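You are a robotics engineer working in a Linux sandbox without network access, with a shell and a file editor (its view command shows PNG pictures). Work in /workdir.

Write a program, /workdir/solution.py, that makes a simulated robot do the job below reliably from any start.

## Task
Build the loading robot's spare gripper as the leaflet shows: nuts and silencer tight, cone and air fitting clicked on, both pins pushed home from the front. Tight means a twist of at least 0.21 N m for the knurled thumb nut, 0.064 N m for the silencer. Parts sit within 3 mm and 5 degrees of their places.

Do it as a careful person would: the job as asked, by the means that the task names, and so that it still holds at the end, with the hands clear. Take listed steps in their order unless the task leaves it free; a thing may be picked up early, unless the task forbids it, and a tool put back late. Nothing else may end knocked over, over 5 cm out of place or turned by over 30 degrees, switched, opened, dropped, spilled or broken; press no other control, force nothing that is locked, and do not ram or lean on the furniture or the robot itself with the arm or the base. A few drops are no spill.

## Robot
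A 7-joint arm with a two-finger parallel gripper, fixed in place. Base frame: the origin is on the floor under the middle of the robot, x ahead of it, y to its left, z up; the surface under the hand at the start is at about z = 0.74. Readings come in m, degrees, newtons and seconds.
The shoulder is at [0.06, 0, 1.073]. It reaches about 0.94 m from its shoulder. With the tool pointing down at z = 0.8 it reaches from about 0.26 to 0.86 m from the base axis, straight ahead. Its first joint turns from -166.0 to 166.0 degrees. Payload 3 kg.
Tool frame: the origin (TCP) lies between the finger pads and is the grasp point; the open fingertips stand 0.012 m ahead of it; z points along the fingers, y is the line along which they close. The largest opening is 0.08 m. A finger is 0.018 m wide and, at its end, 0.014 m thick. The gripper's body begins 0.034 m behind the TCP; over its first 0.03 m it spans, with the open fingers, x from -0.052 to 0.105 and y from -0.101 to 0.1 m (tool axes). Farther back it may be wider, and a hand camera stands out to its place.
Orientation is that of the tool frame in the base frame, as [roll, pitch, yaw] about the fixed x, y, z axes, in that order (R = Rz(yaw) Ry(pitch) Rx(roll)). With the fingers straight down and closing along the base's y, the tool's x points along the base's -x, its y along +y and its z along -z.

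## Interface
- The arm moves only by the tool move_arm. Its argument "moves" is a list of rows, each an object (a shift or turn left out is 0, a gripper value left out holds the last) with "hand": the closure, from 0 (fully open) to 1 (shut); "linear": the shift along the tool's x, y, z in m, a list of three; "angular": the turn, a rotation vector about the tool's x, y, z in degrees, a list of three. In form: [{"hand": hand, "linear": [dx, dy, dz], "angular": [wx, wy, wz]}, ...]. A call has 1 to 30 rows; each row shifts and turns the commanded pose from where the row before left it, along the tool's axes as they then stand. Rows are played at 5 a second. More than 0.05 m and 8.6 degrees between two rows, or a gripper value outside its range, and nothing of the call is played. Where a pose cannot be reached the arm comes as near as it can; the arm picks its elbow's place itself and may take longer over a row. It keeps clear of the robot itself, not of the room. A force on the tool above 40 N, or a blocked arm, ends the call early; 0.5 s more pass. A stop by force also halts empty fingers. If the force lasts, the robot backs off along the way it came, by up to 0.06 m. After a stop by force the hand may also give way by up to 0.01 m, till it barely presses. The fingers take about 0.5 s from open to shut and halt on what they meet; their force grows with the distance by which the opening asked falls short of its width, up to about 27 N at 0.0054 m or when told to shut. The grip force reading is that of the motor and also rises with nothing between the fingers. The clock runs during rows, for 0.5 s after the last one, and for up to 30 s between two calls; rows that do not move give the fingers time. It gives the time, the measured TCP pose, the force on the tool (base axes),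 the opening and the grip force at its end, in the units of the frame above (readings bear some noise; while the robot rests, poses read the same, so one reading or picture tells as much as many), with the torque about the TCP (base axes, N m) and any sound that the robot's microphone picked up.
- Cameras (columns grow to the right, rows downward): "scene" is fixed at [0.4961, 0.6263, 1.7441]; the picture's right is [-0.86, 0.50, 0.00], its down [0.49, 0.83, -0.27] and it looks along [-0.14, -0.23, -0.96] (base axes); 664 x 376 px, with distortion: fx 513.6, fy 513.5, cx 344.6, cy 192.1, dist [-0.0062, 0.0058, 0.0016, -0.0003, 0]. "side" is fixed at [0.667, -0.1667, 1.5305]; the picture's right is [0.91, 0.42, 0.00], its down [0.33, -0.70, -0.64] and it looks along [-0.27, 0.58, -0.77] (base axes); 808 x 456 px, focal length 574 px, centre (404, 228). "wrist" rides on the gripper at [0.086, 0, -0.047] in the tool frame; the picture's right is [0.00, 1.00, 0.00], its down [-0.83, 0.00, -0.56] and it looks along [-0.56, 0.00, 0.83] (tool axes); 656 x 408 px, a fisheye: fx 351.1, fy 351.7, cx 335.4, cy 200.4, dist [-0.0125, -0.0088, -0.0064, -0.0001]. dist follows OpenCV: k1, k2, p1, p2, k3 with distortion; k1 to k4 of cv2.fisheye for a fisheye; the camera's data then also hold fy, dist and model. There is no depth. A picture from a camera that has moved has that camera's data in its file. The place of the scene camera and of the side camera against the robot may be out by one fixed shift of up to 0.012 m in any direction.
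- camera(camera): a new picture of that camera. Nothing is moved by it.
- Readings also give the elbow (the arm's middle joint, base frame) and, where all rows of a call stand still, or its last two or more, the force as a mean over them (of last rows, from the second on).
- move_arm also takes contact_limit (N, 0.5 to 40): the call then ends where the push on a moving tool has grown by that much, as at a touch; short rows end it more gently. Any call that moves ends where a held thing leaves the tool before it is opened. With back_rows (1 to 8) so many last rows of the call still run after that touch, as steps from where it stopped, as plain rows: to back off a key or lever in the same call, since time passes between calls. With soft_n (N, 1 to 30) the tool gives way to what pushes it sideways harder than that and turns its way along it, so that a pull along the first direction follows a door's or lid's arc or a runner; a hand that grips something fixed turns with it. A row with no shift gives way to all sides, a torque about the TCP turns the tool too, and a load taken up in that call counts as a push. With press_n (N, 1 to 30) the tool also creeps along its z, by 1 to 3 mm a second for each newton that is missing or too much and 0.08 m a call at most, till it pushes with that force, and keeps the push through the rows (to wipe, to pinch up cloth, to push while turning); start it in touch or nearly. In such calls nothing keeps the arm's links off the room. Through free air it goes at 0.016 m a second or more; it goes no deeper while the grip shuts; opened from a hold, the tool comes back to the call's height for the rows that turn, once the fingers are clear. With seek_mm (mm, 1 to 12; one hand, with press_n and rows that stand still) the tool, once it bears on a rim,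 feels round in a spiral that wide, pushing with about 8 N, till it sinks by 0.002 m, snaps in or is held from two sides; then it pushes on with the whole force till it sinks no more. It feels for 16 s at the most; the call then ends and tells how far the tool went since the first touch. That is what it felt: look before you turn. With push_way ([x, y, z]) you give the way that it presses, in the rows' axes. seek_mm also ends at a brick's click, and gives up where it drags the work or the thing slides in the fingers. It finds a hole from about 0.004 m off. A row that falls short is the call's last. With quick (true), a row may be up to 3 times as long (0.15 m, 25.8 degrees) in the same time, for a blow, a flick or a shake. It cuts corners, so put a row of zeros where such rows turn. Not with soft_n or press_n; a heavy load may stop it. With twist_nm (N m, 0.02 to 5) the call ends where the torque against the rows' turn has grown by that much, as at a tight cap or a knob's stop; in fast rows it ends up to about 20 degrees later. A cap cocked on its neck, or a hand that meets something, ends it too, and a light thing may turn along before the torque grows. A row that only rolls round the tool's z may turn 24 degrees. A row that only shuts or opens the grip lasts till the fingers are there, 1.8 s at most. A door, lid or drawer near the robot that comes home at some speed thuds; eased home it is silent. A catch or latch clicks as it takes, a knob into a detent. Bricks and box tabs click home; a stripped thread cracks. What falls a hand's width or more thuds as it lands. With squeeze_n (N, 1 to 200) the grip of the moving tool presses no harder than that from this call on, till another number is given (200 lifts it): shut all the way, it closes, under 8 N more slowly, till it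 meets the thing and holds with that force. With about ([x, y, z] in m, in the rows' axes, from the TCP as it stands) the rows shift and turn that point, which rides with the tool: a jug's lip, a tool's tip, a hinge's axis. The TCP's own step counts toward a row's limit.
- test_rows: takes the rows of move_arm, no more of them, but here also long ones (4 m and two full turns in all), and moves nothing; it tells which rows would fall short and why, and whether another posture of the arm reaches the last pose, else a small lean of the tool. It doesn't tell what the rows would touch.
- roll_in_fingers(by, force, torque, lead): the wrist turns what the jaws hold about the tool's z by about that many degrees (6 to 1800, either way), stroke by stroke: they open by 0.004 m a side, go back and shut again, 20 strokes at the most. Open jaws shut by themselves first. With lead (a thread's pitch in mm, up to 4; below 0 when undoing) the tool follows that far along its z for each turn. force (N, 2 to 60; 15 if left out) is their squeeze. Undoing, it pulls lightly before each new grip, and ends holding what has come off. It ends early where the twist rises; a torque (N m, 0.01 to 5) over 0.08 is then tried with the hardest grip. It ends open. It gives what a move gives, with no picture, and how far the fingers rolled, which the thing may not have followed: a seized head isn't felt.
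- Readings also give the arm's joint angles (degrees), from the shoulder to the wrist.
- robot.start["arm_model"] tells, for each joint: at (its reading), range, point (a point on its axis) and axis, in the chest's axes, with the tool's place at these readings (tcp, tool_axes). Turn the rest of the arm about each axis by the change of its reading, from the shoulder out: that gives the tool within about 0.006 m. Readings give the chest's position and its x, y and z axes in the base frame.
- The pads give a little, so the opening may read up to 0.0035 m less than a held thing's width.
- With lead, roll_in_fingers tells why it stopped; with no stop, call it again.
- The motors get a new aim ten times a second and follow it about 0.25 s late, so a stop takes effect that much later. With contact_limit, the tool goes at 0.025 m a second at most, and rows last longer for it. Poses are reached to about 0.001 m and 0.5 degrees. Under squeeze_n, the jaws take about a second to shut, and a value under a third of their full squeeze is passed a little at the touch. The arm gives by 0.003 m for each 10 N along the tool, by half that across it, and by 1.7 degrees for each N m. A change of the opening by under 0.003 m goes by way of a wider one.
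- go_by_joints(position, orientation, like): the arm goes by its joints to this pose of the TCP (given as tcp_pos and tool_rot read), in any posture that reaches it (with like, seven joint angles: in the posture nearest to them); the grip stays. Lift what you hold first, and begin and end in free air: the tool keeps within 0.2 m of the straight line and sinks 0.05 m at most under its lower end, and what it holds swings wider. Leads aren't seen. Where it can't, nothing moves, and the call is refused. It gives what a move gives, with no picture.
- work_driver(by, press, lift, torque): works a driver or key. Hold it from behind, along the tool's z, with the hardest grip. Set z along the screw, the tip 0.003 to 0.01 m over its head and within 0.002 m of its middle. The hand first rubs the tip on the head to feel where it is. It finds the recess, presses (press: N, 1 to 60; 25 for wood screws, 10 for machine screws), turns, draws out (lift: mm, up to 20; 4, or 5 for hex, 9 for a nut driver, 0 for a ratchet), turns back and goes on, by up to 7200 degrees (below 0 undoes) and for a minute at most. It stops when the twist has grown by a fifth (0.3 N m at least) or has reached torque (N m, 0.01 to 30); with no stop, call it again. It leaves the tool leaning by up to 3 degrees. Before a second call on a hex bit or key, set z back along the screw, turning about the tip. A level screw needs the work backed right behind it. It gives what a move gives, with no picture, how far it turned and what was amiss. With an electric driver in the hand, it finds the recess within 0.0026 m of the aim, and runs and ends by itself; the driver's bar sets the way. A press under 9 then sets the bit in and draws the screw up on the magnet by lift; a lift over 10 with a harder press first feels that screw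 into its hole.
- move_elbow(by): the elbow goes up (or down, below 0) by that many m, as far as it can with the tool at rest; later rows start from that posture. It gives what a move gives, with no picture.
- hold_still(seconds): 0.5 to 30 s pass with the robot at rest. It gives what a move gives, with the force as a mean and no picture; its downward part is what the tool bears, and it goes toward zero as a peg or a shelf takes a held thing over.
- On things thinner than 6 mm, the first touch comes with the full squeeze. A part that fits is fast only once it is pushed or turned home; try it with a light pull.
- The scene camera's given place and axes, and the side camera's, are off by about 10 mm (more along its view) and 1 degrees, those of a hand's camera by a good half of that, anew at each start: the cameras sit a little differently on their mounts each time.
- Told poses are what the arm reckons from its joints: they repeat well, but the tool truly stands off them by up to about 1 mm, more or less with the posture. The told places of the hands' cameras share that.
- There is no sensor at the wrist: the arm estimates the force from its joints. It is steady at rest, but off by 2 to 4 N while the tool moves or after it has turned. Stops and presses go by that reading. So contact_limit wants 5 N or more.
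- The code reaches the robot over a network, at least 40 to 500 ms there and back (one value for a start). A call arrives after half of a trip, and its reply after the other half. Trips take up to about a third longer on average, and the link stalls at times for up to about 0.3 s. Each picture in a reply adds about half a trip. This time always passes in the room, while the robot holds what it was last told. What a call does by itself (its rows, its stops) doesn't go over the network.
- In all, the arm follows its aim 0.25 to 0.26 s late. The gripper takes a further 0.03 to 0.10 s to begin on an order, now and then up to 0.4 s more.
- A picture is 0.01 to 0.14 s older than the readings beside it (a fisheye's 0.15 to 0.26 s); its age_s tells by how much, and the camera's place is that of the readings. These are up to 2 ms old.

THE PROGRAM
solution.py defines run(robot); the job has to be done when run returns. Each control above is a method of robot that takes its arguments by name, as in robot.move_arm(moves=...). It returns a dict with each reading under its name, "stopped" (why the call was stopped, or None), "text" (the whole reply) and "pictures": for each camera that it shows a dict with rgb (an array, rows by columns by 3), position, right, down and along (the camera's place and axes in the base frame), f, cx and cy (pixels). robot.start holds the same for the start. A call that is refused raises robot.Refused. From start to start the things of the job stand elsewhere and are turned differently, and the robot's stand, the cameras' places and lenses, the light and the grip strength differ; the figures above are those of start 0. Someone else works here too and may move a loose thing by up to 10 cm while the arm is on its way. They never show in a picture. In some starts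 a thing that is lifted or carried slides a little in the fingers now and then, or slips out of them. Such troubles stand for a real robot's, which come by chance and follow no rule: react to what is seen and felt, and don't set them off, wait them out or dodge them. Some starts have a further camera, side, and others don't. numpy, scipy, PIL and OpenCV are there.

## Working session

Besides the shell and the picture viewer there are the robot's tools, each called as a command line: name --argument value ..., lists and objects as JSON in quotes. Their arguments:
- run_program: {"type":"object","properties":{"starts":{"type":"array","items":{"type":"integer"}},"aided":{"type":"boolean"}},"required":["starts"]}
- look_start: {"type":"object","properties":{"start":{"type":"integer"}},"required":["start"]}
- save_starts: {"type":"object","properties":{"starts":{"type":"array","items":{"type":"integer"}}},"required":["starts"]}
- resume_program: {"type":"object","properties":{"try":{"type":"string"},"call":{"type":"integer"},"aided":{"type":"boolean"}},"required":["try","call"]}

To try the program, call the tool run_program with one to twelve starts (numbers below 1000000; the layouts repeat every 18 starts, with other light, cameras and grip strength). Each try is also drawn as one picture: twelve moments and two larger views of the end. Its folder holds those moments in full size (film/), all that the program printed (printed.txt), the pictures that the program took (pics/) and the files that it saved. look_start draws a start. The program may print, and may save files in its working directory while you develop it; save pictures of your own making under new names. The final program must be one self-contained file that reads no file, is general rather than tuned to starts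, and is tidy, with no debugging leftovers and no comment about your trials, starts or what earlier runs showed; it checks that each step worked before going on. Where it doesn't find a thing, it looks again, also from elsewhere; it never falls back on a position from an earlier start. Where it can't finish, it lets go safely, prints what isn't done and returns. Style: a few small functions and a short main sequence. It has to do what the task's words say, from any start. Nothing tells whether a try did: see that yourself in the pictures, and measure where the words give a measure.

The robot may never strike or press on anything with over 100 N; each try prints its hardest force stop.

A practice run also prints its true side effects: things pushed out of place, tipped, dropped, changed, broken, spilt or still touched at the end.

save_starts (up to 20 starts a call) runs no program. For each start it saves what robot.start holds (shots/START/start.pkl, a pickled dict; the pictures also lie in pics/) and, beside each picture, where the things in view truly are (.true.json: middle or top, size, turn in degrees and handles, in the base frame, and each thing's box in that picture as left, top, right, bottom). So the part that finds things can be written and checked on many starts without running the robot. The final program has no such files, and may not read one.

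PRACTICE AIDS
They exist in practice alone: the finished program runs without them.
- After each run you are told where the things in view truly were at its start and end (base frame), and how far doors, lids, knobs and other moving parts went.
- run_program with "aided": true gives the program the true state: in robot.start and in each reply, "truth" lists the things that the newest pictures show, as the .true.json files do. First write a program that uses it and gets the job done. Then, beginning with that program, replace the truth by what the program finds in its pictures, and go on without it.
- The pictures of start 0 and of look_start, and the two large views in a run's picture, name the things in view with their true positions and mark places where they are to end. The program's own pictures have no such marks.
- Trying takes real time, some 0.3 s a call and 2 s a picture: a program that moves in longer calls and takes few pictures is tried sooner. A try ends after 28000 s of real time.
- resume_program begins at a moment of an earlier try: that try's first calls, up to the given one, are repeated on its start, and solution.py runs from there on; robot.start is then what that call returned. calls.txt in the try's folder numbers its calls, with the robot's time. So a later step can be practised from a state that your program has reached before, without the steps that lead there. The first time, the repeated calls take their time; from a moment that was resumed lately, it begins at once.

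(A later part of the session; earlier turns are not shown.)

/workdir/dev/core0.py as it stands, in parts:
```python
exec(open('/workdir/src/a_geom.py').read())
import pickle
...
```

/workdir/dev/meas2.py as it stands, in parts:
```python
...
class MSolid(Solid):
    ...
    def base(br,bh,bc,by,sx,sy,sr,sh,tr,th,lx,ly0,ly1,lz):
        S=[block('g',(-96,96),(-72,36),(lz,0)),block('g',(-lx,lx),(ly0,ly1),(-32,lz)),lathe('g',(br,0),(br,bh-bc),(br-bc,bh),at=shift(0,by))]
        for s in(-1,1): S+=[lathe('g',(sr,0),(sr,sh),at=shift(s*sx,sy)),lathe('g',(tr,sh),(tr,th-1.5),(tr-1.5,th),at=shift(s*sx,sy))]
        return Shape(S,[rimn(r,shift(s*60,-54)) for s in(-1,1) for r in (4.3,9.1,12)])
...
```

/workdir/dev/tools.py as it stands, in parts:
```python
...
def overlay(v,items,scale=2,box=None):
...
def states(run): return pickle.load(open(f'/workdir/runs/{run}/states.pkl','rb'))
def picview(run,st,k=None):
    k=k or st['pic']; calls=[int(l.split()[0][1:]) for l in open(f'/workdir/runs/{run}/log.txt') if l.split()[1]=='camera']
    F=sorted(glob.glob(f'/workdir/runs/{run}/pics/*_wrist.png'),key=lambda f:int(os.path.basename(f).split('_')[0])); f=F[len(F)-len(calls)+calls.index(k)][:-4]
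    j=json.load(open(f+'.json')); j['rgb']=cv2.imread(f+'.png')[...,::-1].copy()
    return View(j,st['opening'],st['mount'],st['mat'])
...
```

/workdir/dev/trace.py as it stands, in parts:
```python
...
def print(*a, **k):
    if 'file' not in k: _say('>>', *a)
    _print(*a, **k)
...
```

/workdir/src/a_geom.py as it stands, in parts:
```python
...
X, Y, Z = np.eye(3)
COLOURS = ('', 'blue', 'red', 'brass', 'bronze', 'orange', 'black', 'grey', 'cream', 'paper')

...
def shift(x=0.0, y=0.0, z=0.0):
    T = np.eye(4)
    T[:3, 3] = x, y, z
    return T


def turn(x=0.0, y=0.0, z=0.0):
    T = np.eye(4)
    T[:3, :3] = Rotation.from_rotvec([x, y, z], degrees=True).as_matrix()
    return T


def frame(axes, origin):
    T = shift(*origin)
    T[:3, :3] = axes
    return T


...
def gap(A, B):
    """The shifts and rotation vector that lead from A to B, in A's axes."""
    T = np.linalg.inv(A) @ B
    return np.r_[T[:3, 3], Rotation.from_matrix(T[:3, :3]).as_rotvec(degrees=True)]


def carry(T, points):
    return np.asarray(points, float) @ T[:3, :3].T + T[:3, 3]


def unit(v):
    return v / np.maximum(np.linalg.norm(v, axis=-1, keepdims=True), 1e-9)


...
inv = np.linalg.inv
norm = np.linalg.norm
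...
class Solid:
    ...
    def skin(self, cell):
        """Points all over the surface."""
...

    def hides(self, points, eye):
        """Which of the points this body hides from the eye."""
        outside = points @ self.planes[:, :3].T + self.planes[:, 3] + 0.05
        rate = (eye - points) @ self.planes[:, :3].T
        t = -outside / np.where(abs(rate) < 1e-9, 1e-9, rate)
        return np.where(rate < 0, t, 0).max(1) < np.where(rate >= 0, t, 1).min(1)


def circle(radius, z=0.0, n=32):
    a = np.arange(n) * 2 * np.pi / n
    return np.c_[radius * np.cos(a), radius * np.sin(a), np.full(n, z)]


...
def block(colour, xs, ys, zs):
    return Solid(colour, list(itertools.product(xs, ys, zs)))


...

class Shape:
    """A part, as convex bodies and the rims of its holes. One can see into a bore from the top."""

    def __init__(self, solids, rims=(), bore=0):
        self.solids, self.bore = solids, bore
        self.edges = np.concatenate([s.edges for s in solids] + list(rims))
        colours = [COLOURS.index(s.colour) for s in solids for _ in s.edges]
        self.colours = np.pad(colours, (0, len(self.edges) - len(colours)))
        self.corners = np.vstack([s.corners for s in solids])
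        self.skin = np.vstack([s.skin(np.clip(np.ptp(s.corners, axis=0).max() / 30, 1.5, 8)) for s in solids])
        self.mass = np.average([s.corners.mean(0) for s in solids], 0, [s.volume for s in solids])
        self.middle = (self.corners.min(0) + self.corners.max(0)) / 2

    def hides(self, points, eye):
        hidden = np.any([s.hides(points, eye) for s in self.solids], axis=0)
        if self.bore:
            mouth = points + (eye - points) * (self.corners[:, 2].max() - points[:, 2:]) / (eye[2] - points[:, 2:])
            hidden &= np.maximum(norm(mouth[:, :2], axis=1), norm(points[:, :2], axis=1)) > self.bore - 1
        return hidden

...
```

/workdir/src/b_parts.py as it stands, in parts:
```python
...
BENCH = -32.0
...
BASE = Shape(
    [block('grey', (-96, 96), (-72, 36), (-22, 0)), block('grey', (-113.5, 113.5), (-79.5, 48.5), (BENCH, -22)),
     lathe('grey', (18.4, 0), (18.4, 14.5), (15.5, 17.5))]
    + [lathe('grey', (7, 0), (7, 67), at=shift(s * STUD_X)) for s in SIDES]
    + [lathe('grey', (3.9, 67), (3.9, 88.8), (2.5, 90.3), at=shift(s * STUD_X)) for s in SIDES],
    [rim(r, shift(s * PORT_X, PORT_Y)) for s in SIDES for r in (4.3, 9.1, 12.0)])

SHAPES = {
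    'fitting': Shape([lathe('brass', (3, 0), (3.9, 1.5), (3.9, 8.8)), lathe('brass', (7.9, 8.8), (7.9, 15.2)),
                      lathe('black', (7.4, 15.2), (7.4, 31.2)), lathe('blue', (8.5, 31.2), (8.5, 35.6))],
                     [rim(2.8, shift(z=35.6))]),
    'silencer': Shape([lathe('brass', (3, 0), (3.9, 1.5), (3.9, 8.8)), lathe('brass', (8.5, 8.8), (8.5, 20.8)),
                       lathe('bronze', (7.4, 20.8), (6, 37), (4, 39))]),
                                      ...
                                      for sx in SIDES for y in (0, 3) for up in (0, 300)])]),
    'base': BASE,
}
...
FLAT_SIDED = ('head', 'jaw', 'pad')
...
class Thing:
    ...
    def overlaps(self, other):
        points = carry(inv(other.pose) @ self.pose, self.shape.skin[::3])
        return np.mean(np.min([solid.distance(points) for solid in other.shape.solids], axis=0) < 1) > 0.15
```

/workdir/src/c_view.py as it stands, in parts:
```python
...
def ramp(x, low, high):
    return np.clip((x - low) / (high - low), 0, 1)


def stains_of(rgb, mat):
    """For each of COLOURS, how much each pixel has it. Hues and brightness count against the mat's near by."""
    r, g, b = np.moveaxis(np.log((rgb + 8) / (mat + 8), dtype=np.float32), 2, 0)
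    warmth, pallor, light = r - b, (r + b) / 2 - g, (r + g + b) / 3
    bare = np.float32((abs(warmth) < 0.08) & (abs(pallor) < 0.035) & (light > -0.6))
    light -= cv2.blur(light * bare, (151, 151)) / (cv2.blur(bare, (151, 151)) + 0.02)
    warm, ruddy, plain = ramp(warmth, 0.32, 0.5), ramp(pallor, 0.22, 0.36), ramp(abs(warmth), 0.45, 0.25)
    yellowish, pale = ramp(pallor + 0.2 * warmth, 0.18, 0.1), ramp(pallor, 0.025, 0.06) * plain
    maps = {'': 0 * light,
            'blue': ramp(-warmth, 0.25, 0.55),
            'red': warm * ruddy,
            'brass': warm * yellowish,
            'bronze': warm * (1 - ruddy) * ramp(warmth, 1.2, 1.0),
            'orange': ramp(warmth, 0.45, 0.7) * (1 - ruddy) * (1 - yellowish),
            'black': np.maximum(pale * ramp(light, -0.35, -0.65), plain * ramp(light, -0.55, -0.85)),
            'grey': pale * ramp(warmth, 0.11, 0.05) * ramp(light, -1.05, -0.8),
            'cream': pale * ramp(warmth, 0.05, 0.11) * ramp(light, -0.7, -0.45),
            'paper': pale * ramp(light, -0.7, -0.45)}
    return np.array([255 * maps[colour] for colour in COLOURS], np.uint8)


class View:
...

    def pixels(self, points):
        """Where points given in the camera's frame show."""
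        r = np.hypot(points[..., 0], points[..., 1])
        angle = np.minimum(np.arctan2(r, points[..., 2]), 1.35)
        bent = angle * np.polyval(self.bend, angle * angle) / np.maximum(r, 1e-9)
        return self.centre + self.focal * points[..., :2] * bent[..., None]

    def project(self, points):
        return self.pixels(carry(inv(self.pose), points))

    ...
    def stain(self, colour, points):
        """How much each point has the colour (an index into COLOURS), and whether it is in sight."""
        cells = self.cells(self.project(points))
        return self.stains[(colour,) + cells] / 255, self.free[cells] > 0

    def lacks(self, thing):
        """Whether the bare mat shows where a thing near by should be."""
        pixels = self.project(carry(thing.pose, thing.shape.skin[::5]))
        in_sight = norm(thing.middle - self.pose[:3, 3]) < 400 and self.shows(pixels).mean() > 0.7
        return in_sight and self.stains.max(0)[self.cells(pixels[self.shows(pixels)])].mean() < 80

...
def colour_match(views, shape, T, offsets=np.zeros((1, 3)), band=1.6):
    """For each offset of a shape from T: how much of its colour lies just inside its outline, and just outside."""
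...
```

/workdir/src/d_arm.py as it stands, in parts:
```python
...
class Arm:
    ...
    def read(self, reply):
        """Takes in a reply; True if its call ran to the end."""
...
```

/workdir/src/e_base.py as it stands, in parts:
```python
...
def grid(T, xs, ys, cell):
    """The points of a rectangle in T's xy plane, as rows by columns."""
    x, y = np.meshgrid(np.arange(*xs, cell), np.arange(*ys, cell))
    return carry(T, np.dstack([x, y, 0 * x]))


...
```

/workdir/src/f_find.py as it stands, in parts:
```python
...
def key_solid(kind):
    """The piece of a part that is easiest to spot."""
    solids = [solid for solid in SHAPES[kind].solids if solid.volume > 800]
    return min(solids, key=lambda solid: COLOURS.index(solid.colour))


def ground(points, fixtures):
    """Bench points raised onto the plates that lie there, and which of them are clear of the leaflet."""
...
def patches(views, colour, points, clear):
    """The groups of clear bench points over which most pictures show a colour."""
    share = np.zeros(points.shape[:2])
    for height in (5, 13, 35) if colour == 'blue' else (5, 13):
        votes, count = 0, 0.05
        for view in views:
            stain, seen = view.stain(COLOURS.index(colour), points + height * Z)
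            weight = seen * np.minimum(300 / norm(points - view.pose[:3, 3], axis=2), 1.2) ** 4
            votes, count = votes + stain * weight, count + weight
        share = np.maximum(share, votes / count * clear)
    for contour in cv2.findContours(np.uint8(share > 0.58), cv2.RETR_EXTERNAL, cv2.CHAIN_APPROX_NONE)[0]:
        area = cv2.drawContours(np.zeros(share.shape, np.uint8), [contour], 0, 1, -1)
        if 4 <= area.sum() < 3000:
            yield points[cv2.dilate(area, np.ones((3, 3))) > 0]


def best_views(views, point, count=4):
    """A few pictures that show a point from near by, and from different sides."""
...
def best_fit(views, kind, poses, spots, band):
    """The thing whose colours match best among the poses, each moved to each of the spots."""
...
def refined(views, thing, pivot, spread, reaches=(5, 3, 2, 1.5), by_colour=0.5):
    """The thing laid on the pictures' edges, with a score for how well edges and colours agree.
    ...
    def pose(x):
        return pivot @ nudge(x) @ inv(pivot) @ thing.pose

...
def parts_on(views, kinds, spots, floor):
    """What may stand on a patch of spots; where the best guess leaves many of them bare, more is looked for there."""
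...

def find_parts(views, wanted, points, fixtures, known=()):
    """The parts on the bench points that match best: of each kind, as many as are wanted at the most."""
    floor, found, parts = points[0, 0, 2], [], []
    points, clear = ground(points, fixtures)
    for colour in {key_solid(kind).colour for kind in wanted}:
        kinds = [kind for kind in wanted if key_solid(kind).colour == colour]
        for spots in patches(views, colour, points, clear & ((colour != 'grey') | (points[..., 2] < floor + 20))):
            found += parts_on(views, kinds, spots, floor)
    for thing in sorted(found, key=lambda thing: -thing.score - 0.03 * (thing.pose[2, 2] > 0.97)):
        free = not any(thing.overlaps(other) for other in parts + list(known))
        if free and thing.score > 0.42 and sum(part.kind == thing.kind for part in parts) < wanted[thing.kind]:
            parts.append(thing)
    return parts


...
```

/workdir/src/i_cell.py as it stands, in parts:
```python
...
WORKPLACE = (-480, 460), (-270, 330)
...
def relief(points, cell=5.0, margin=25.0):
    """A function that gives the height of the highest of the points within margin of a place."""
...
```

View /tmp/a.png

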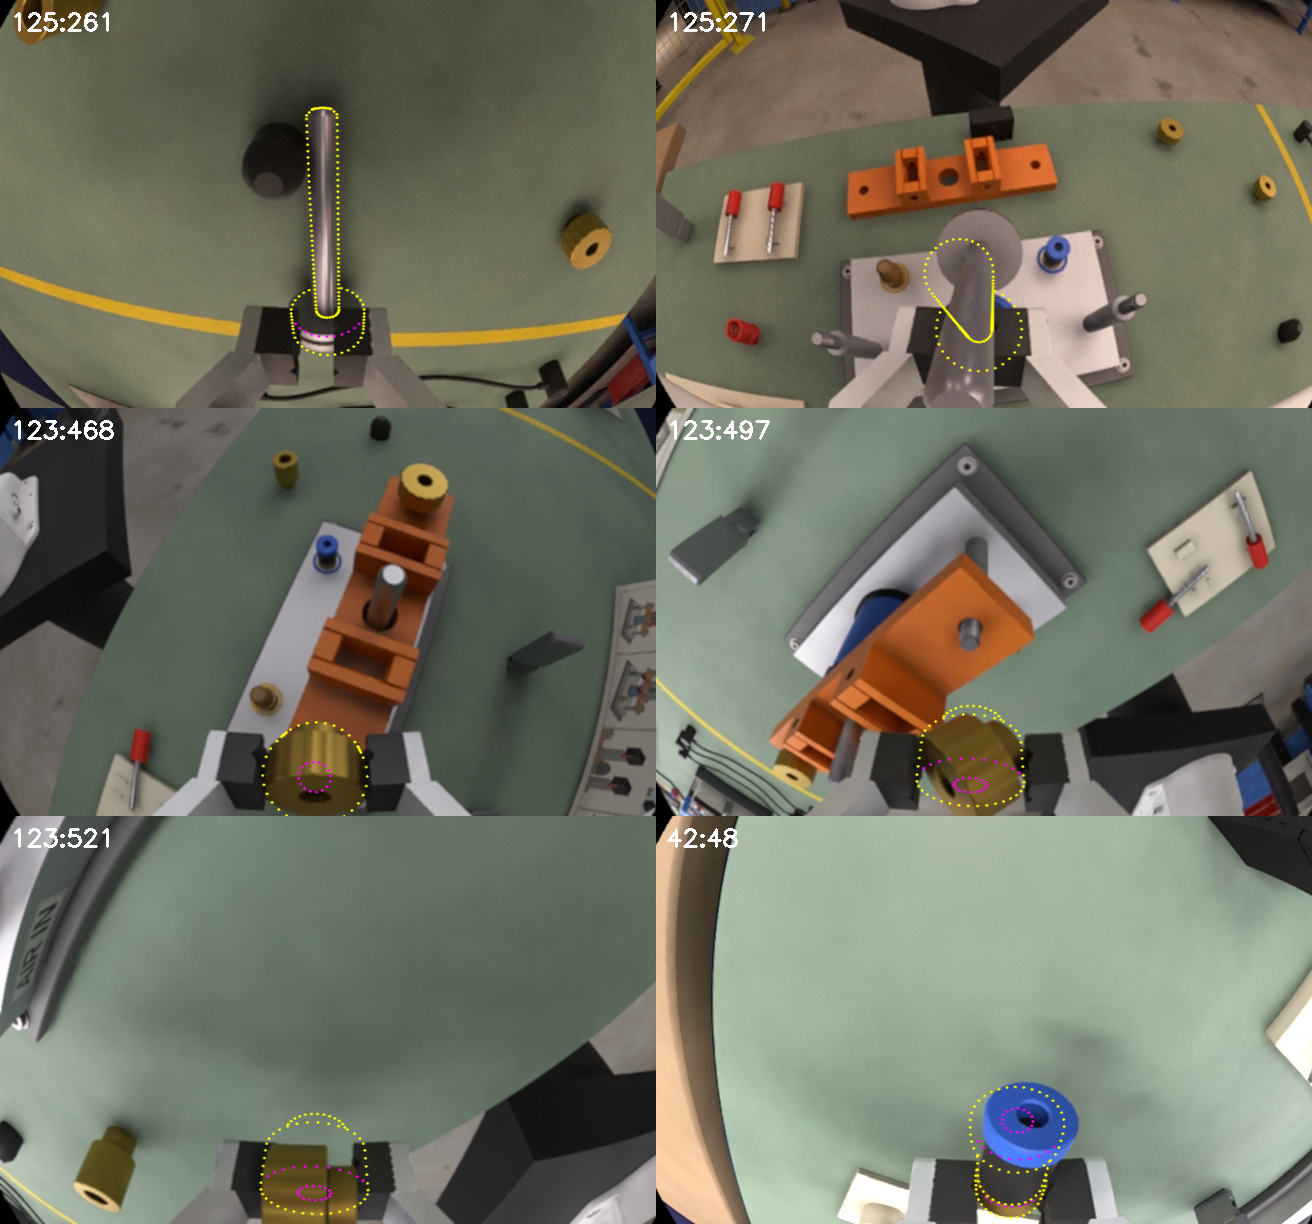

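```bash
cd /workdir; export OMP_NUM_THREADS=1
python3 - <<'E'
import re
def sub(f,a,b,n=1):
    s=open(f).read(); assert s.count(a)>=1,(f,a); open(f,'w').write(s.replace(a,b,n))
sub('src/a_geom.py',"'grey', 'cream', 'paper')","'grey', 'white', 'cream', 'paper')")
sub('src/a_geom.py',"""        self.mass = np.average([s.corners.mean(0) for s in solids], 0, [s.volume for s in solids])
""","""        self.mass, self.volume = mass_of(solids), sum(s.volume for s in solids)
""")
sub('src/a_geom.py',"""class Shape:""","""def mass_of(solids):
    return np.average([s.corners.mean(0) for s in solids], 0, [s.volume for s in solids])


class Shape:""")
sub('src/b_parts.py',"[block('grey', (-96, 96), (-72, 36), (-22, 0)),","[block('white', (-96, 96), (-72, 36), (-22, 0)),")
sub('src/c_view.py',"""            'cream': pale""","""            'white': pale * ramp(light, 0.05, 0.2),
            'cream': pale""")
sub('src/c_view.py',"""    def pixels(self, points):""","""    def among(self, things, point):
        \"\"\"The same picture, in which those of the things that stand near a point may hide something.\"\"\"
        view = copy.copy(self)
        view.screens = [thing for thing in things if 0 < norm(thing.middle - point) < 160]
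        return view

    def blank_plate(self, base):
        \"\"\"Keeps the base's bright plate from counting as grey.\"\"\"
        outline = cv2.convexHull(self.project(carry(base, BASE.solids[0].edges[:, 0])).astype(np.int32))
        plate = cv2.fillConvexPoly(np.zeros_like(self.free), outline, 1)
        grey = self.stains[COLOURS.index('grey')]
        np.minimum(grey, 255 - plate * self.stains[COLOURS.index('white')], out=grey)

    def pixels(self, points):""")
sub('src/c_view.py',"""    def lacks(self, thing):""","""    def nearness(self, points):
        \"\"\"How much the picture counts at each point.\"\"\"
        return np.minimum(300 / norm(points - self.pose[:3, 3], axis=-1), 1.2) ** 4

    def lacks(self, thing):""")
sub('src/f_find.py',"weight = seen * np.minimum(300 / norm(points - view.pose[:3, 3], axis=2), 1.2) ** 4","weight = seen * view.nearness(points)")
sub('src/f_find.py','''def find_parts(views, wanted, points, fixtures, known=()):
    """The parts on the bench points that match best: of each kind, as many as are wanted at the most."""
    floor, found, parts = points[0, 0, 2], [], []
    points, clear = ground(points, fixtures)
    for colour in {key_solid(kind).colour for kind in wanted}:
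        kinds = [kind for kind in wanted if key_solid(kind).colour == colour]
        for spots in patches(views, colour, points, clear & ((colour != 'grey') | (points[..., 2] < floor + 20))):
            found += parts_on(views, kinds, spots, floor)
    for thing in sorted(found, key=lambda thing: -thing.score - 0.03 * (thing.pose[2, 2] > 0.97)):
        free = not any(thing.overlaps(other) for other in parts + list(known))
        if free and thing.score > 0.42 and sum(part.kind == thing.kind for part in parts) < wanted[thing.kind]:
            parts.append(thing)
    return parts
''','''def resting_parts(views, wanted, points, fixtures):
    """What may rest on the bench points, or on the plates there, of the wanted kinds."""
    floor = points[0, 0, 2]
    points, clear = ground(points, fixtures)
    for colour in {key_solid(kind).colour for kind in wanted}:
        kinds = [kind for kind in wanted if key_solid(kind).colour == colour]
        for spots in patches(views, colour, points, clear & ((colour != 'grey') | (points[..., 2] < floor + 20))):
            yield from parts_on(views, kinds, spots, floor)


def hidden(things, points, eye, colour=None):
    """Which of the points the things hide from the eye; with a colour, only their pieces of that colour count."""
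    result, sight = np.zeros(len(points), bool), unit(points - eye)
    for thing in things:
        size = norm(np.ptp(thing.shape.corners, axis=0)) / 2
        index, into = np.flatnonzero(norm(np.cross(sight, thing.middle - eye), axis=1) < size), inv(thing.pose)
        for solid in thing.shape.solids:
            if colour in (None, solid.colour):
                result[index] |= solid.hides(carry(into, points[index]), carry(into, eye))
    return result


def stained(views, colour, points, known):
    """Those points in the room at which the pictures show a colour that no known thing accounts for."""
    for things, least in (((), 0.3), (known, 0.62)):
        votes, count = 0, 0.4
        for view in views:
            (stain, seen), eye = view.stain(COLOURS.index(colour), points), view.pose[:3, 3]
            seen &= ~hidden(things, points, eye) & ~hidden(things, eye + 3 * (points - eye), eye, colour)
            votes, count = votes + stain * seen * view.nearness(points), count + seen * view.nearness(points)
        points = points[votes / count > least]
    return points


def cube(middle, step, count):
    return middle + step * np.array(list(itertools.product(range(-count, count + 1), repeat=3)))


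def tumbled(views, kind, lump):
    """The likeliest poses of a part that fills a lump of points and is turned any way, by colour alone."""
    shape, random = SHAPES[kind], np.random.default_rng(0)
    anchor = mass_of([solid for solid in shape.solids if solid.colour == key_solid(kind).colour])
    size = np.ptp(shape.corners, axis=0).max()
    band = np.clip(size / 20, 2.5, 8)
    spots = np.vstack([random.permutation(lump)[:40], cube(lump.mean(0), 1.3 * band, 1)])
    turns = Rotation.random(600 if kind in FLAT_SIDED else 250, random).as_matrix()
    rough = [best_fit(views, kind, [frame(axes, -axes @ anchor)], spots, band) for axes in turns]
    for thing in sorted(rough, key=lambda thing: -thing.score)[:6]:
        for scale in (1, 0.6, 0.3):
            middle = carry(thing.pose, anchor)
            poses = [turn(*v) @ shift(*-middle) @ thing.pose for v in cube(0, scale * 250 * band / size, 1)]
            thing = best_fit(views, kind, poses, cube(middle, scale * band, 1), max(scale * band, 2))
        yield thing


def stray_parts(views, kind, points, known):
    """What may lie anyhow among the points in the room, also on known things or against them, of one kind."""
    points = stained(views, key_solid(kind).colour, points, known)
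    for _ in range(3):
        if len(points) < 8:
            break
        middle = points[cKDTree(points).query_ball_point(points, 12, return_length=True).argmax()]
        close = norm(points - middle, axis=1) < 0.7 * np.ptp(SHAPES[kind].corners, axis=0).max()
        clear = [view for view in views if not hidden(known, middle[None], view.pose[:3, 3])[0]]
        near_by = best_views(clear, middle)
        for thing in tumbled(near_by, kind, points[close]):
            among = [view.among(known, middle) for view in near_by]
            seen = refined(among, thing, shift(*thing.middle), [3, 3, 3, 6, 6, 6], (6, 4, 3, 2, 1.5))
            yield Thing(kind, seen.pose, seen.score - 0.05)
        points = points[~close]


def choose(found, wanted, known, least):
    """The best of the found parts that have room and score enough: of each kind, as many as are wanted at the most."""
    parts = []
    for thing in sorted(found, key=lambda thing: -thing.score - 0.03 * (thing.pose[2, 2] > 0.97)):
        free = not any(thing.overlaps(other) for other in parts + known)
        if free and thing.score > least and sum(part.kind == thing.kind for part in parts) < wanted[thing.kind]:
            parts.append(thing)
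    return parts
''')
E
cat > /tmp/t62.py <<'E'
exec(open('/workdir/dev/tools.py').read())
run='015_start121'; S=states(run); st=S[677,'inspect']
calls=[int(l.split()[0][1:]) for l in open(f'/workdir/runs/{run}/log.txt') if l.split()[1]=='camera']
V=[picview(run,st,k) for k in calls if 677<=k<=703]; base=st['base']; floor=base[2,3]+BENCH
for v in V: v.blank_plate(base)
A=things(st['built'])+things(st['loose']); F=things(st['fixtures'])
def room(known):
    pts=np.vstack([carry(t.pose,t.shape.skin) for t in known if t.kind!='leaflet']); spots=grid(base@shift(z=BENCH),*WORKPLACE,3.5).reshape(-1,3)
    top=np.maximum(relief(pts)(spots),floor)+45
    return np.vstack([spots[top>floor+z]+z*Z for z in np.arange(2,250,3.5)])
for gone in [None]+A[1:]:
    if sys.argv[1:] and (gone.kind if gone else 'bush') not in sys.argv[1:]: continue
    kind=gone.kind if gone else 'bush'; known=[t for t in A if t is not gone]+F
    t0=time.time(); P=room(known); R=list(stray_parts(V,kind,P,known)); t1=time.time()
    C=choose(R,{kind:3},known,0.1)
    print(kind,len(P),round(t1-t0),'s',[(round(float(t.score),2),(t.middle-gone.middle).round(1).tolist() if gone else carry(inv(base),t.middle).round(1).tolist(),round(float(np.degrees(np.arccos(np.clip(t.pose[:3,2]@(gone.pose[:3,2] if gone else Z),-1,1)))))) for t in C],flush=True)
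E
timeout 560 python3 /tmp/t62.py
```

```text
bush 739611 8 s [(0.44, [-40.6, -3.4, 131.9], 74), (0.21, [-437.9, -60.3, -29.3], 96), (0.19, [-437.2, -84.0, -24.2], 55)]
fitting 738011 10 s [(0.42, [-0.3, 0.9, 14.6], 23), (0.37, [297.7, 143.8, -4.3], 63)]
silencer 738063 10 s [(0.36, [-34.6, 112.6, 124.3], 64), (0.23, [-366.8, 335.3, -43.8], 144), (0.22, [-335.8, 364.6, -40.2], 89)]
collar 739583 4 s [(0.48, [-192.4, -194.8, -2.6], 63), (0.31, [-179.9, -173.8, -3.9], 94), (0.28, [-150.1, -185.7, -21.3], 87)]
barrel 739492 8 s [(0.26, [-15.2, 2.1, -4.0], 137), (0.18, [-17.1, -28.9, 45.0], 26), (0.15, [215.3, 132.2, -35.5], 82)]
piston 737405 12 s [(0.37, [-137.5, -206.9, -101.9], 167), (0.32, [-180.2, -167.4, -106.5], 167), (0.28, [-160.8, -180.7, -52.8], 24)]
spring 739611 4 s [(0.35, [42.8, -254.6, -18.9], 139)]
head 727001 18 s [(0.78, [1.1, -0.2, 0.3], 0), (0.61, [-6.1, -2.3, 65.9], 116), (0.32, [38.2, -39.1, -7.8], 76)]
nut 738302 7 s [(0.46, [50.2, -46.8, 69.5], 120), (0.43, [1.2, 1.5, 2.9], 96), (0.31, [25.7, -37.3, 39.4], 146)]
nut 738295 8 s [(0.74, [-1.1, -0.3, 1.1], 1), (0.33, [-15.2, -5.8, 20.2], 133), (0.32, [-87.4, 74.7, 40.8], 133)]
pad 735099 6 s [(0.9, [0.3, -0.0, -0.9], 0), (0.44, [-389.2, 49.5, -6.3], 81), (0.27, [-419.2, 71.9, -2.4], 87)]
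cone 737198 5 s [(0.9, [-0.1, 0.0, -0.6], 1), (0.4, [88.1, -449.1, 16.2], 88), (0.27, [81.7, -439.2, 0.1], 13)]
pad 735021 6 s [(0.79, [0.1, -0.1, -0.2], 179), (0.44, [-460.0, -150.0, -6.3], 81), (0.27, [-490.0, -127.6, -2.3], 87)]
pin 738111 4 s [(0.83, [-0.2, -0.1, -0.2], 1)]
pin 738135 7 s [(0.84, [0.1, -0.2, -0.5], 0), (0.41, [-27.7, 22.4, 42.3], 35)]
jaw 730692 12 s [(0.54, [-157.0, 71.6, -22.2], 162), (0.54, [-177.9, 102.9, -3.3], 160), (0.49, [-134.2, 91.2, -5.2], 167)]
jaw 730198 12 s [(0.54, [-293.5, -33.6, -22.2], 162), (0.54, [-314.4, -2.3, -3.4], 160), (0.49, [-270.7, -14.1, -5.3], 167)]
```

```bash
cd /workdir; export OMP_NUM_THREADS=1; python3 - <<'E'
def sub(f,a,b,n=1):
    s=open(f).read(); assert s.count(a)>=1,(f,a); open(f,'w').write(s.replace(a,b,n))
sub('src/a_geom.py','''    def hides(self, points, eye):
        """Which of the points this body hides from the eye."""
        outside = points @ self.planes[:, :3].T + self.planes[:, 3] + 0.05
        rate = (eye - points) @ self.planes[:, :3].T
        t = -outside / np.where(abs(rate) < 1e-9, 1e-9, rate)
        return np.where(rate < 0, t, 0).max(1) < np.where(rate >= 0, t, 1).min(1)
''','''    def crossing(self, points, eye, margin=-0.05):
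        """At what share of the way from each point to the eye this body is left behind; 0 if it is not in the way."""
        outside = points @ self.planes[:, :3].T + self.planes[:, 3] - margin
        rate = (eye - points) @ self.planes[:, :3].T
        t = -outside / np.where(abs(rate) < 1e-9, 1e-9, rate)
        enter, leave = np.where(rate < 0, t, 0).max(1), np.where(rate >= 0, t, 1).min(1)
        return leave * (enter < leave)
''')
sub('src/a_geom.py',"np.any([s.hides(points, eye) for s in self.solids], axis=0)","np.any([s.crossing(points, eye) for s in self.solids], axis=0)")
sub('src/b_parts.py',"[block('white', (-96, 96), (-72, 36), (-22, 0)),","[block('grey', (-96, 96), (-72, 36), (-22, 0)),")
sub('src/b_parts.py',"""for r in (4.3, 9.1, 12.0)])
""","""for r in (4.3, 9.1, 12.0)])
PLATE = block('white', (-96, 96), (-72, 36), (-1, 0.1))
""")
sub('src/b_parts.py',"'base': BASE,","'base': Shape(BASE.solids + [PLATE]),")
sub('src/c_view.py',"BASE.solids[0].edges[:, 0]","PLATE.edges[:, 0]")
s=open('src/f_find.py').read(); a=s.index('def hidden('); b=s.index('def cube(')
s=s[:a]+'''def first_hits(things, points, eye):
    """On the line from the eye through each point: how far off the first of the things is, and its colour."""
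    sight, depth, colours = unit(points - eye), np.full(len(points), 1000.0), np.zeros(len(points), int)
    for thing in things:
        size, into = norm(np.ptp(thing.shape.corners, axis=0)) / 2, inv(thing.pose)
        index = np.flatnonzero(norm(np.cross(sight, thing.middle - eye), axis=1) < size)
        for solid in thing.shape.solids:
            hit = 1000 * (1 - solid.crossing(carry(into, eye + 1000 * sight[index]), carry(into, eye), 1.5))
            colours[index[hit < depth[index]]] = COLOURS.index(solid.colour)
            depth[index] = np.minimum(depth[index], hit)
    return depth, colours


def stained(views, colour, points, known):
    """Those points in the room at which the pictures show a colour that no known thing accounts for."""
    for things, least in (((), 0.3), (known, 0.62)):
        votes, count = 0, 0.4
        for view in views:
            (stain, seen), eye = view.stain(colour, points), view.pose[:3, 3]
            depth, colours = first_hits(things, points, eye)
            weight = seen * view.nearness(points) * (norm(points - eye, axis=1) < depth) * (colours != colour)
            votes, count = votes + stain * weight, count + weight
        points = points[votes / count > least]
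    return points


'''+s[b:]
s=s.replace("stained(views, key_solid(kind).colour, points, known)","stained(views, COLOURS.index(key_solid(kind).colour), points, known)")
s=s.replace("if not hidden(known, middle[None], view.pose[:3, 3])[0]]","if not view.among(known, middle).hides(middle)]")
open('src/f_find.py','w').write(s)
sub('src/c_view.py','''    def blank_plate(''','''    def hides(self, point):
        eye = self.pose[:3, 3]
        return first_hits(self.screens, point[None], eye)[0][0] < norm(point - eye)

    def blank_plate(''')
E
cat > /tmp/t63.py <<'E'
exec(open('/tmp/t62.py').read().split('for gone in')[0])
known=A+F; P=room(known); ims=[]
for kind,true in (('bush',base@shift(-40,0,103.3)),):
    Q=stained(V,COLOURS.index('brass'),P,known); middle=Q[cKDTree(Q).query_ball_point(Q,12,return_length=True).argmax()]; print(len(Q),carry(inv(base),middle))
    nb=best_views([v for v in V if not v.among(known,middle).hides(middle)],middle); am=[v.among(known,middle) for v in nb]
    t=refined(am,Thing(kind,true),shift(*Thing(kind,true).middle),[3,3,3,6,6,6],(6,4,3,2,1.5)); print('true',t.score,gap(base,t.pose),colour_match(nb,t.shape,t.pose),colour_match(am,t.shape,t.pose))
    for r in tumbled(nb,kind,Q[norm(Q-middle,axis=1)<26]): print(round(r.score,2),carry(inv(base),r.middle),r.pose[:3,2])
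    ims=[overlay(v,[(t.shape,t.pose)],2,300) for v in am]
cv2.imwrite('/tmp/a.png',np.hstack(ims))
E
python3 /tmp/t63.py
```

```text
3498 [-39.  -4. 131.]
true 0.6924789042436101 [-38.07  -4.28 103.86   0.21  -0.34   3.06] (array([0.65]), array([0.1])) (array([0.65]), array([0.1]))
0.71 [-38.47  -3.85 131.79] [-0.35 -0.94 -0.03]
0.7 [-34.02 -13.77 132.92] [ 0.33  0.94 -0.09]
0.72 [-40.25  -3.41 130.31] [-0.26 -0.96 -0.04]
0.65 [-38.05  -7.39 123.89] [-0.05 -0.17  0.98]
0.66 [-38.44  -6.76 123.86] [-0.01 -0.05  1.  ]
0.68 [-40.72  -2.84 130.23] [-0.29 -0.96 -0.01]
```

View /tmp/a.png

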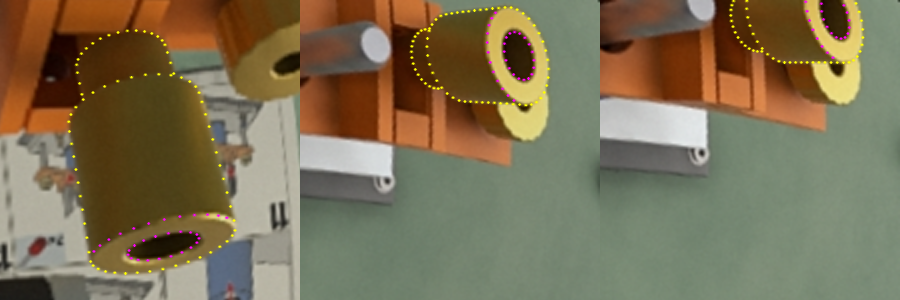

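```bash
cd /workdir; export OMP_NUM_THREADS=1; python3 - <<'E'
s=open('src/f_find.py').read(); a=s.index('def tumbled('); b=s.index('def choose(')
s=s[:a]+'''def tumbled(views, kind, lump):
    """Several unlike poses in which a part that is turned any way may fill a lump of points, by colour alone."""
    shape, random = SHAPES[kind], np.random.default_rng(0)
    anchor = mass_of([solid for solid in shape.solids if solid.colour == key_solid(kind).colour])
    size = np.ptp(shape.corners, axis=0).max()
    band = np.clip(size / 20, 2.5, 8)
    spots = np.vstack([random.permutation(lump)[:40], cube(lump.mean(0), 1.3 * band, 1)])
    turns = Rotation.random(600 if kind in FLAT_SIDED else 250, random).as_matrix()
    rough = [best_fit(views, kind, [frame(axes, -axes @ anchor)], spots, band) for axes in turns]
    for _ in range(12):
        thing = first = max(rough, key=lambda other: other.score)
        rough = [other for other in rough if unlike(other, first)]
        for scale in (1, 0.5):
            middle = carry(thing.pose, anchor)
            poses = [turn(*v) @ shift(*-middle) @ thing.pose for v in cube(0, scale * 200 * band / size, 1)]
            thing = best_fit(views, kind, poses, cube(middle, scale * band, 1), max(scale * band, 2))
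        yield thing


def unlike(a, b):
    along = (a.pose[:3, :3] * b.pose[:3, :3]).sum(0)
    return along[2] < 0.9 or a.kind in FLAT_SIDED and abs(along[0]) < 0.9


def stray_parts(views, kind, points, known):
    """What may lie anyhow among the points in the room, also on known things or against them, of one kind."""
    points = stained(views, COLOURS.index(key_solid(kind).colour), points, known)
    for _ in range(3):
        if len(points) < 8:
            break
        middle = points[cKDTree(points).query_ball_point(points, 12, return_length=True).argmax()]
        close = norm(points - middle, axis=1) < 0.7 * np.ptp(SHAPES[kind].corners, axis=0).max()
        near_by = best_views([view for view in views if not view.among(known, middle).hides(middle)], middle)
        for thing in tumbled(near_by, kind, points[close]):
            for reaches in ((8, 6, 4, 3), (5, 3, 2, 1.5)):
                among = [view.among(known, middle) for view in near_by]
                thing = refined(among, thing, shift(*thing.middle), [3, 3, 3, 6, 6, 6], reaches)
            yield Thing(kind, thing.pose, thing.score - 0.05)
        points = points[~close]


'''+s[b:]
open('src/f_find.py','w').write(s)
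E
(timeout 560 python3 /tmp/t62.py bush fitting silencer barrel nut piston > /tmp/o1 2>&1 &  timeout 560 python3 /tmp/t62.py head jaw pad cone pin > /tmp/o2 2>&1; wait); cat /tmp/o1 /tmp/o2
```

```text
bush 739725 11 s [(0.65, [-38.2, -4.4, 122.5], 0), (0.23, [-432.5, -56.4, -33.0], 75), (0.22, [-436.3, -24.4, -25.5], 80)]
fitting 738125 14 s [(0.34, [312.2, 137.2, -9.4], 53), (0.33, [1.0, -1.3, 30.7], 173), (0.26, [313.9, 127.1, 5.8], 94)]
silencer 738177 10 s [(0.35, [-31.9, 108.5, 117.0], 68), (0.34, [-44.0, 89.5, 127.2], 97), (0.31, [-20.9, 100.7, 129.5], 39)]
barrel 739606 9 s [(0.73, [0.8, 0.6, 0.6], 1), (0.21, [229.6, 136.4, -43.4], 70), (0.19, [-17.4, -32.4, 45.8], 29)]
piston 737519 8 s [(0.39, [-139.1, -209.8, -115.5], 166), (0.38, [-181.5, -167.0, -112.3], 160), (0.35, [-147.6, -230.1, -65.2], 31)]
nut 738416 7 s [(0.64, [-0.3, 0.1, 0.0], 0), (0.46, [51.2, -46.4, 66.6], 103), (0.34, [62.9, -54.9, 82.6], 106)]
nut 738409 8 s [(0.74, [-1.0, -0.3, 1.0], 1), (0.32, [-12.2, -4.7, 16.2], 139), (0.31, [-86.9, 76.5, 40.0], 106)]
head 727141 22 s [(0.78, [1.1, -0.2, 0.3], 0), (0.56, [-30.3, 30.9, 56.7], 89), (0.56, [-4.7, 5.4, 56.1], 117)]
pad 735213 6 s [(0.91, [0.3, 0.0, -0.9], 0), (0.38, [-388.6, 46.8, -15.5], 34), (0.31, [-394.6, 64.2, 16.6], 159)]
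cone 737285 4 s [(0.9, [-0.1, 0.1, -0.6], 1), (0.39, [87.7, -448.0, 15.7], 87), (0.32, [87.0, -435.1, 29.0], 167)]
pad 735135 5 s [(0.82, [0.1, -0.2, -0.2], 1), (0.38, [-459.4, -152.7, -15.5], 34), (0.31, [-465.4, -135.3, 16.6], 159)]
pin 738225 3 s [(0.63, [-34.1, -34.0, -0.7], 179)]
pin 738249 5 s [(0.6, [-34.1, -33.9, -0.6], 179), (0.38, [-29.2, 12.8, 34.7], 55)]
jaw 730806 8 s [(0.52, [-163.8, 67.7, -25.0], 34), (0.49, [-134.4, 90.9, -6.6], 167), (0.45, [-136.1, 48.3, -23.4], 129)]
jaw 730312 8 s [(0.52, [-300.3, -37.6, -25.1], 34), (0.49, [-270.9, -14.3, -6.7], 167), (0.45, [-272.6, -56.9, -23.4], 129)]
```

```bash
cd /workdir; export OMP_NUM_THREADS=1; cat > /tmp/t63.py <<'E'
exec(open('/tmp/t62.py').read().split('for gone in')[0])
ims=[]
for kind in ('jaw','pad','fitting','silencer'):
    gone=[t for t in A if t.kind==kind][0]; known=[t for t in A if t is not gone]+F; P=room(known)
    Q=carry(inv(base),stained(V,COLOURS.index(key_solid(kind).colour),P,known)); im=np.zeros((330,500,3),np.uint8)
    for t in known:
        for p in carry(inv(base)@t.pose,t.shape.skin[::4]): cv2.circle(im,(int(250+p[0]/2),int(180-p[1]/2)),0,(70,70,70))
    for p in Q[np.argsort(Q[:,2])]: h=int(np.clip((p[2]+32)*4,0,255)); cv2.circle(im,(int(250+p[0]/2),int(180-p[1]/2)),1,(255-h,100,h),-1)
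    p=carry(inv(base),gone.middle); cv2.circle(im,(int(250+p[0]/2),int(180-p[1]/2)),14,(0,255,0)); cv2.putText(im,kind+str(len(Q)),(5,20),0,.6,(255,255,255)); ims.append(im)
g=[cv2.resize(np.vstack([bgr(v),cv2.cvtColor(v.stains[COLOURS.index('grey')],8)]),(500,622)) for v in (V[2],V[11])]
cv2.imwrite('/tmp/a.png',np.vstack([np.hstack(ims[:2]),np.hstack(ims[2:]),np.hstack(g)]))
E
python3 /tmp/t63.py
```

```text
(no output)
```

View /tmp/a.png

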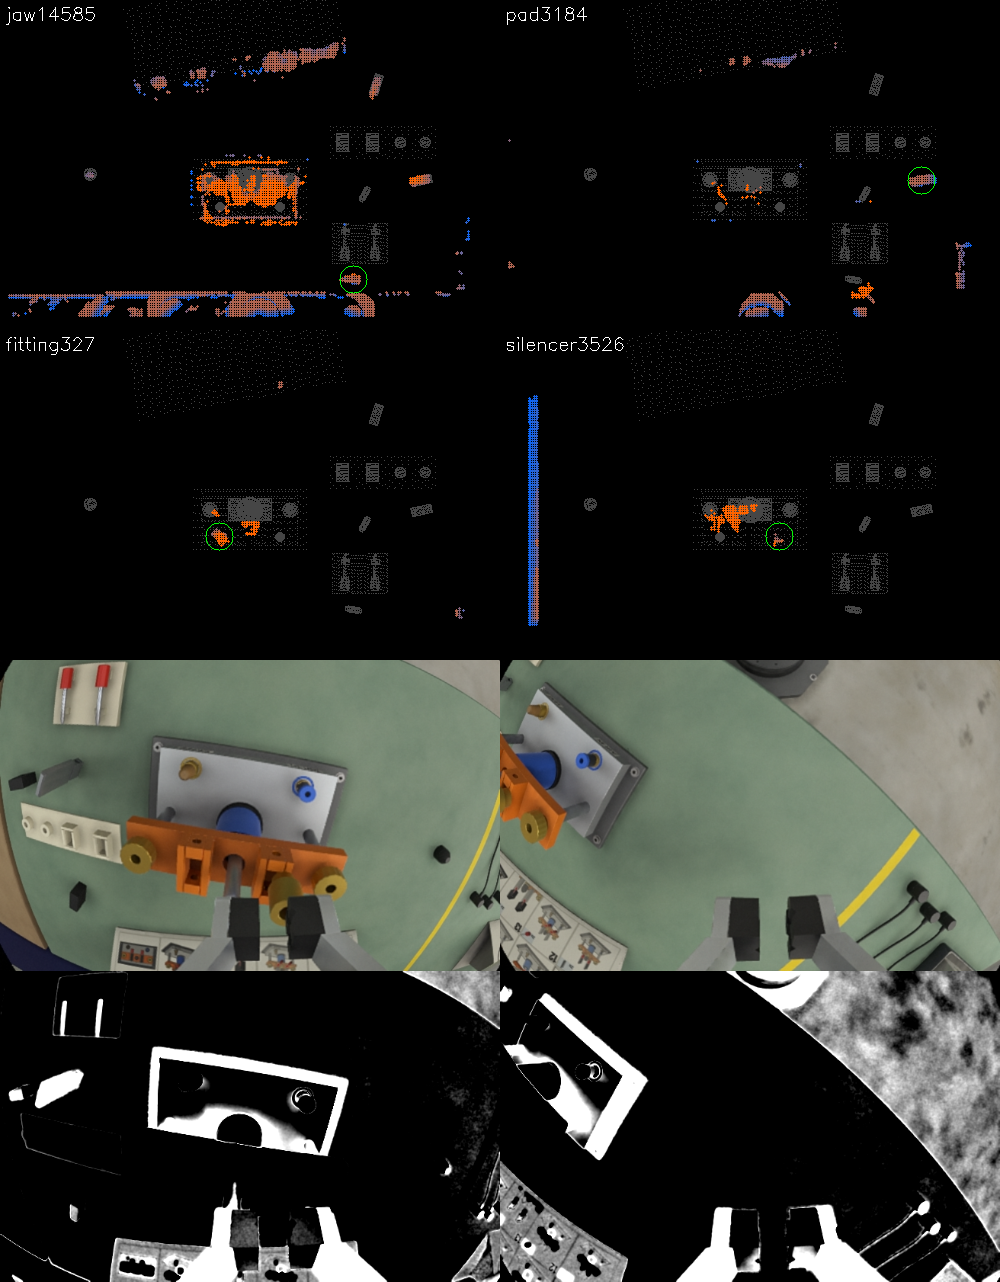

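```bash
cd /workdir; export OMP_NUM_THREADS=1; python3 - <<'E'
s=open('src/f_find.py').read(); a=s.index('def stained('); b=s.index('def choose(')
s=s[:a]+'''def stained(views, colour, points, known):
    """Those points in the room at which several pictures show a colour that no known thing accounts for."""
    for things, least in (((), 0.3), (known, 0.65)):
        witnesses, votes, count = 0, 0, 0.1
        for view in views:
            (stain, seen), eye = view.stain(colour, points), view.pose[:3, 3]
            depth, behind = first_hits(things, points, eye)
            seen &= (norm(points - eye, axis=1) < depth) & (behind != colour) & (behind != COLOURS.index('paper'))
            weight = seen * view.nearness(points)
            witnesses, votes, count = witnesses + stain * seen, votes + stain * weight, count + weight
        points = points[(witnesses > 2.3) & (votes / count > least)]
    return points


def cube(middle, step, count=1):
    return middle + step * np.array(list(itertools.product(range(-count, count + 1), repeat=3)))


def unlike(a, b):
    along = (a.pose[:3, :3] * b.pose[:3, :3]).sum(0)
    return along[2] < 0.93 or a.kind in FLAT_SIDED and abs(along[0]) < 0.93


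def tumbled(views, kind, lump):
    """Several unlike poses in which a part that is turned any way may fill a lump of points, by colour alone."""
    shape, random = SHAPES[kind], np.random.default_rng(0)
    anchor = mass_of([solid for solid in shape.solids if solid.colour == key_solid(kind).colour])
    size = np.ptp(shape.corners, axis=0).max()
    band = np.clip(size / 20, 2.5, 8)
    spots = np.vstack([random.permutation(lump)[:60], cube(lump.mean(0), 1.3 * band)])
    turns = Rotation.random(800 if kind in FLAT_SIDED else 400, random).as_matrix()
    rough = [best_fit(views, kind, [frame(axes, -axes @ anchor)], spots, band) for axes in turns]
    for _ in range(12):
        thing = max(rough, key=lambda other: other.score)
        rough = [other for other in rough if unlike(other, thing)]
        for scale in (1, 0.6, 0.3) if thing.score > 0.2 else ():
            middle = carry(thing.pose, anchor)
            poses = [turn(*v) @ shift(*-middle) @ thing.pose for v in cube(0, scale * 200 * band / size)]
            thing = best_fit(views, kind, poses, cube(middle, scale * band), max(scale * band, 2))
        if thing.score > 0.25:
            yield thing


def stray_parts(views, kind, points, known):
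    """What may lie anyhow among the points in the room, also on known things or against them, of one kind."""
    points = stained(views, COLOURS.index(key_solid(kind).colour), points, known)
    for _ in range(7):
        if len(points) < 8:
            break
        middle = points[cKDTree(points).query_ball_point(points, 12, return_length=True).argmax()]
        close = norm(points - middle, axis=1) < 0.7 * np.ptp(SHAPES[kind].corners, axis=0).max()
        near_by = best_views([view for view in views if not view.among(known, middle).hides(middle)], middle)
        among = [view.among(known, middle) for view in near_by]
        for thing in tumbled(near_by, kind, points[close]):
            for reaches in ((8, 6, 4, 3), (5, 3, 2, 1.5)):
                thing = refined(among, thing, shift(*thing.middle), [3, 3, 3, 6, 6, 6], reaches)
            yield Thing(kind, thing.pose, thing.score - 0.05)
        points = points[~close]


'''+s[b:]
open('src/f_find.py','w').write(s)
E
(timeout 560 python3 /tmp/t62.py bush fitting silencer barrel nut piston > /tmp/o1 2>&1 &  timeout 560 python3 /tmp/t62.py head jaw pad cone pin > /tmp/o2 2>&1; wait); cat /tmp/o1 /tmp/o2
```

```text
bush 739725 27 s [(0.27, [-438.0, -210.2, -28.5], 90), (0.24, [-437.0, -28.5, -26.7], 81), (0.24, [-433.9, -181.1, -36.5], 87)]
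fitting 738125 8 s [(0.31, [1.4, 1.3, 29.4], 170)]
silencer 738177 39 s [(0.36, [-467.4, 233.7, -44.2], 53), (0.24, [-412.8, 288.4, -42.2], 145), (0.23, [-251.6, 447.9, -39.1], 91)]
barrel 739606 9 s [(0.89, [0.6, 0.6, -0.4], 1)]
piston 737519 38 s [(0.22, [-289.7, -52.8, -110.0], 153), (0.21, [-444.6, 103.6, -103.2], 92), (0.21, [-338.0, -3.7, -106.4], 86)]
nut 738416 29 s [(0.65, [-0.2, 0.1, 0.0], 1), (0.25, [-332.8, 181.4, -129.4], 123), (0.24, [-249.0, 252.3, -130.9], 65)]
nut 738409 31 s [(0.75, [-1.2, -0.3, 1.1], 1), (0.25, [-446.1, 294.4, -129.4], 123), (0.24, [-362.3, 365.2, -130.9], 65)]
head 727141 18 s [(0.77, [1.1, -0.2, 0.3], 0), (0.35, [27.7, -31.4, -5.2], 103)]
pad 735213 31 s [(0.91, [0.3, -0.0, -0.9], 0), (0.48, [-520.8, 660.7, 2.4], 41), (0.28, [-701.0, 465.2, 15.3], 47)]
cone 737285 19 s [(0.9, [-0.1, -0.0, -0.6], 1), (0.49, [-59.8, 179.6, 4.1], 33), (0.48, [-252.9, -4.6, -5.9], 163)]
pad 735135 31 s [(0.82, [0.1, -0.1, -0.2], 1), (0.48, [-591.6, 461.2, 2.5], 41), (0.28, [-771.8, 265.7, 15.3], 47)]
pin 738225 5 s [(0.63, [-34.1, -33.9, -0.7], 179)]
pin 738249 5 s [(0.83, [0.1, -0.2, -0.5], 0)]
jaw 730806 43 s [(0.34, [-295.9, 250.5, -8.9], 163), (0.25, [-2.3, 240.8, 63.1], 38), (0.25, [-384.6, 328.9, -33.4], 88)]
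jaw 730312 47 s [(0.71, [0.3, 0.2, 0.1], 0), (0.25, [-138.9, 135.6, 63.0], 38), (0.25, [-521.2, 223.6, -33.5], 88)]
```

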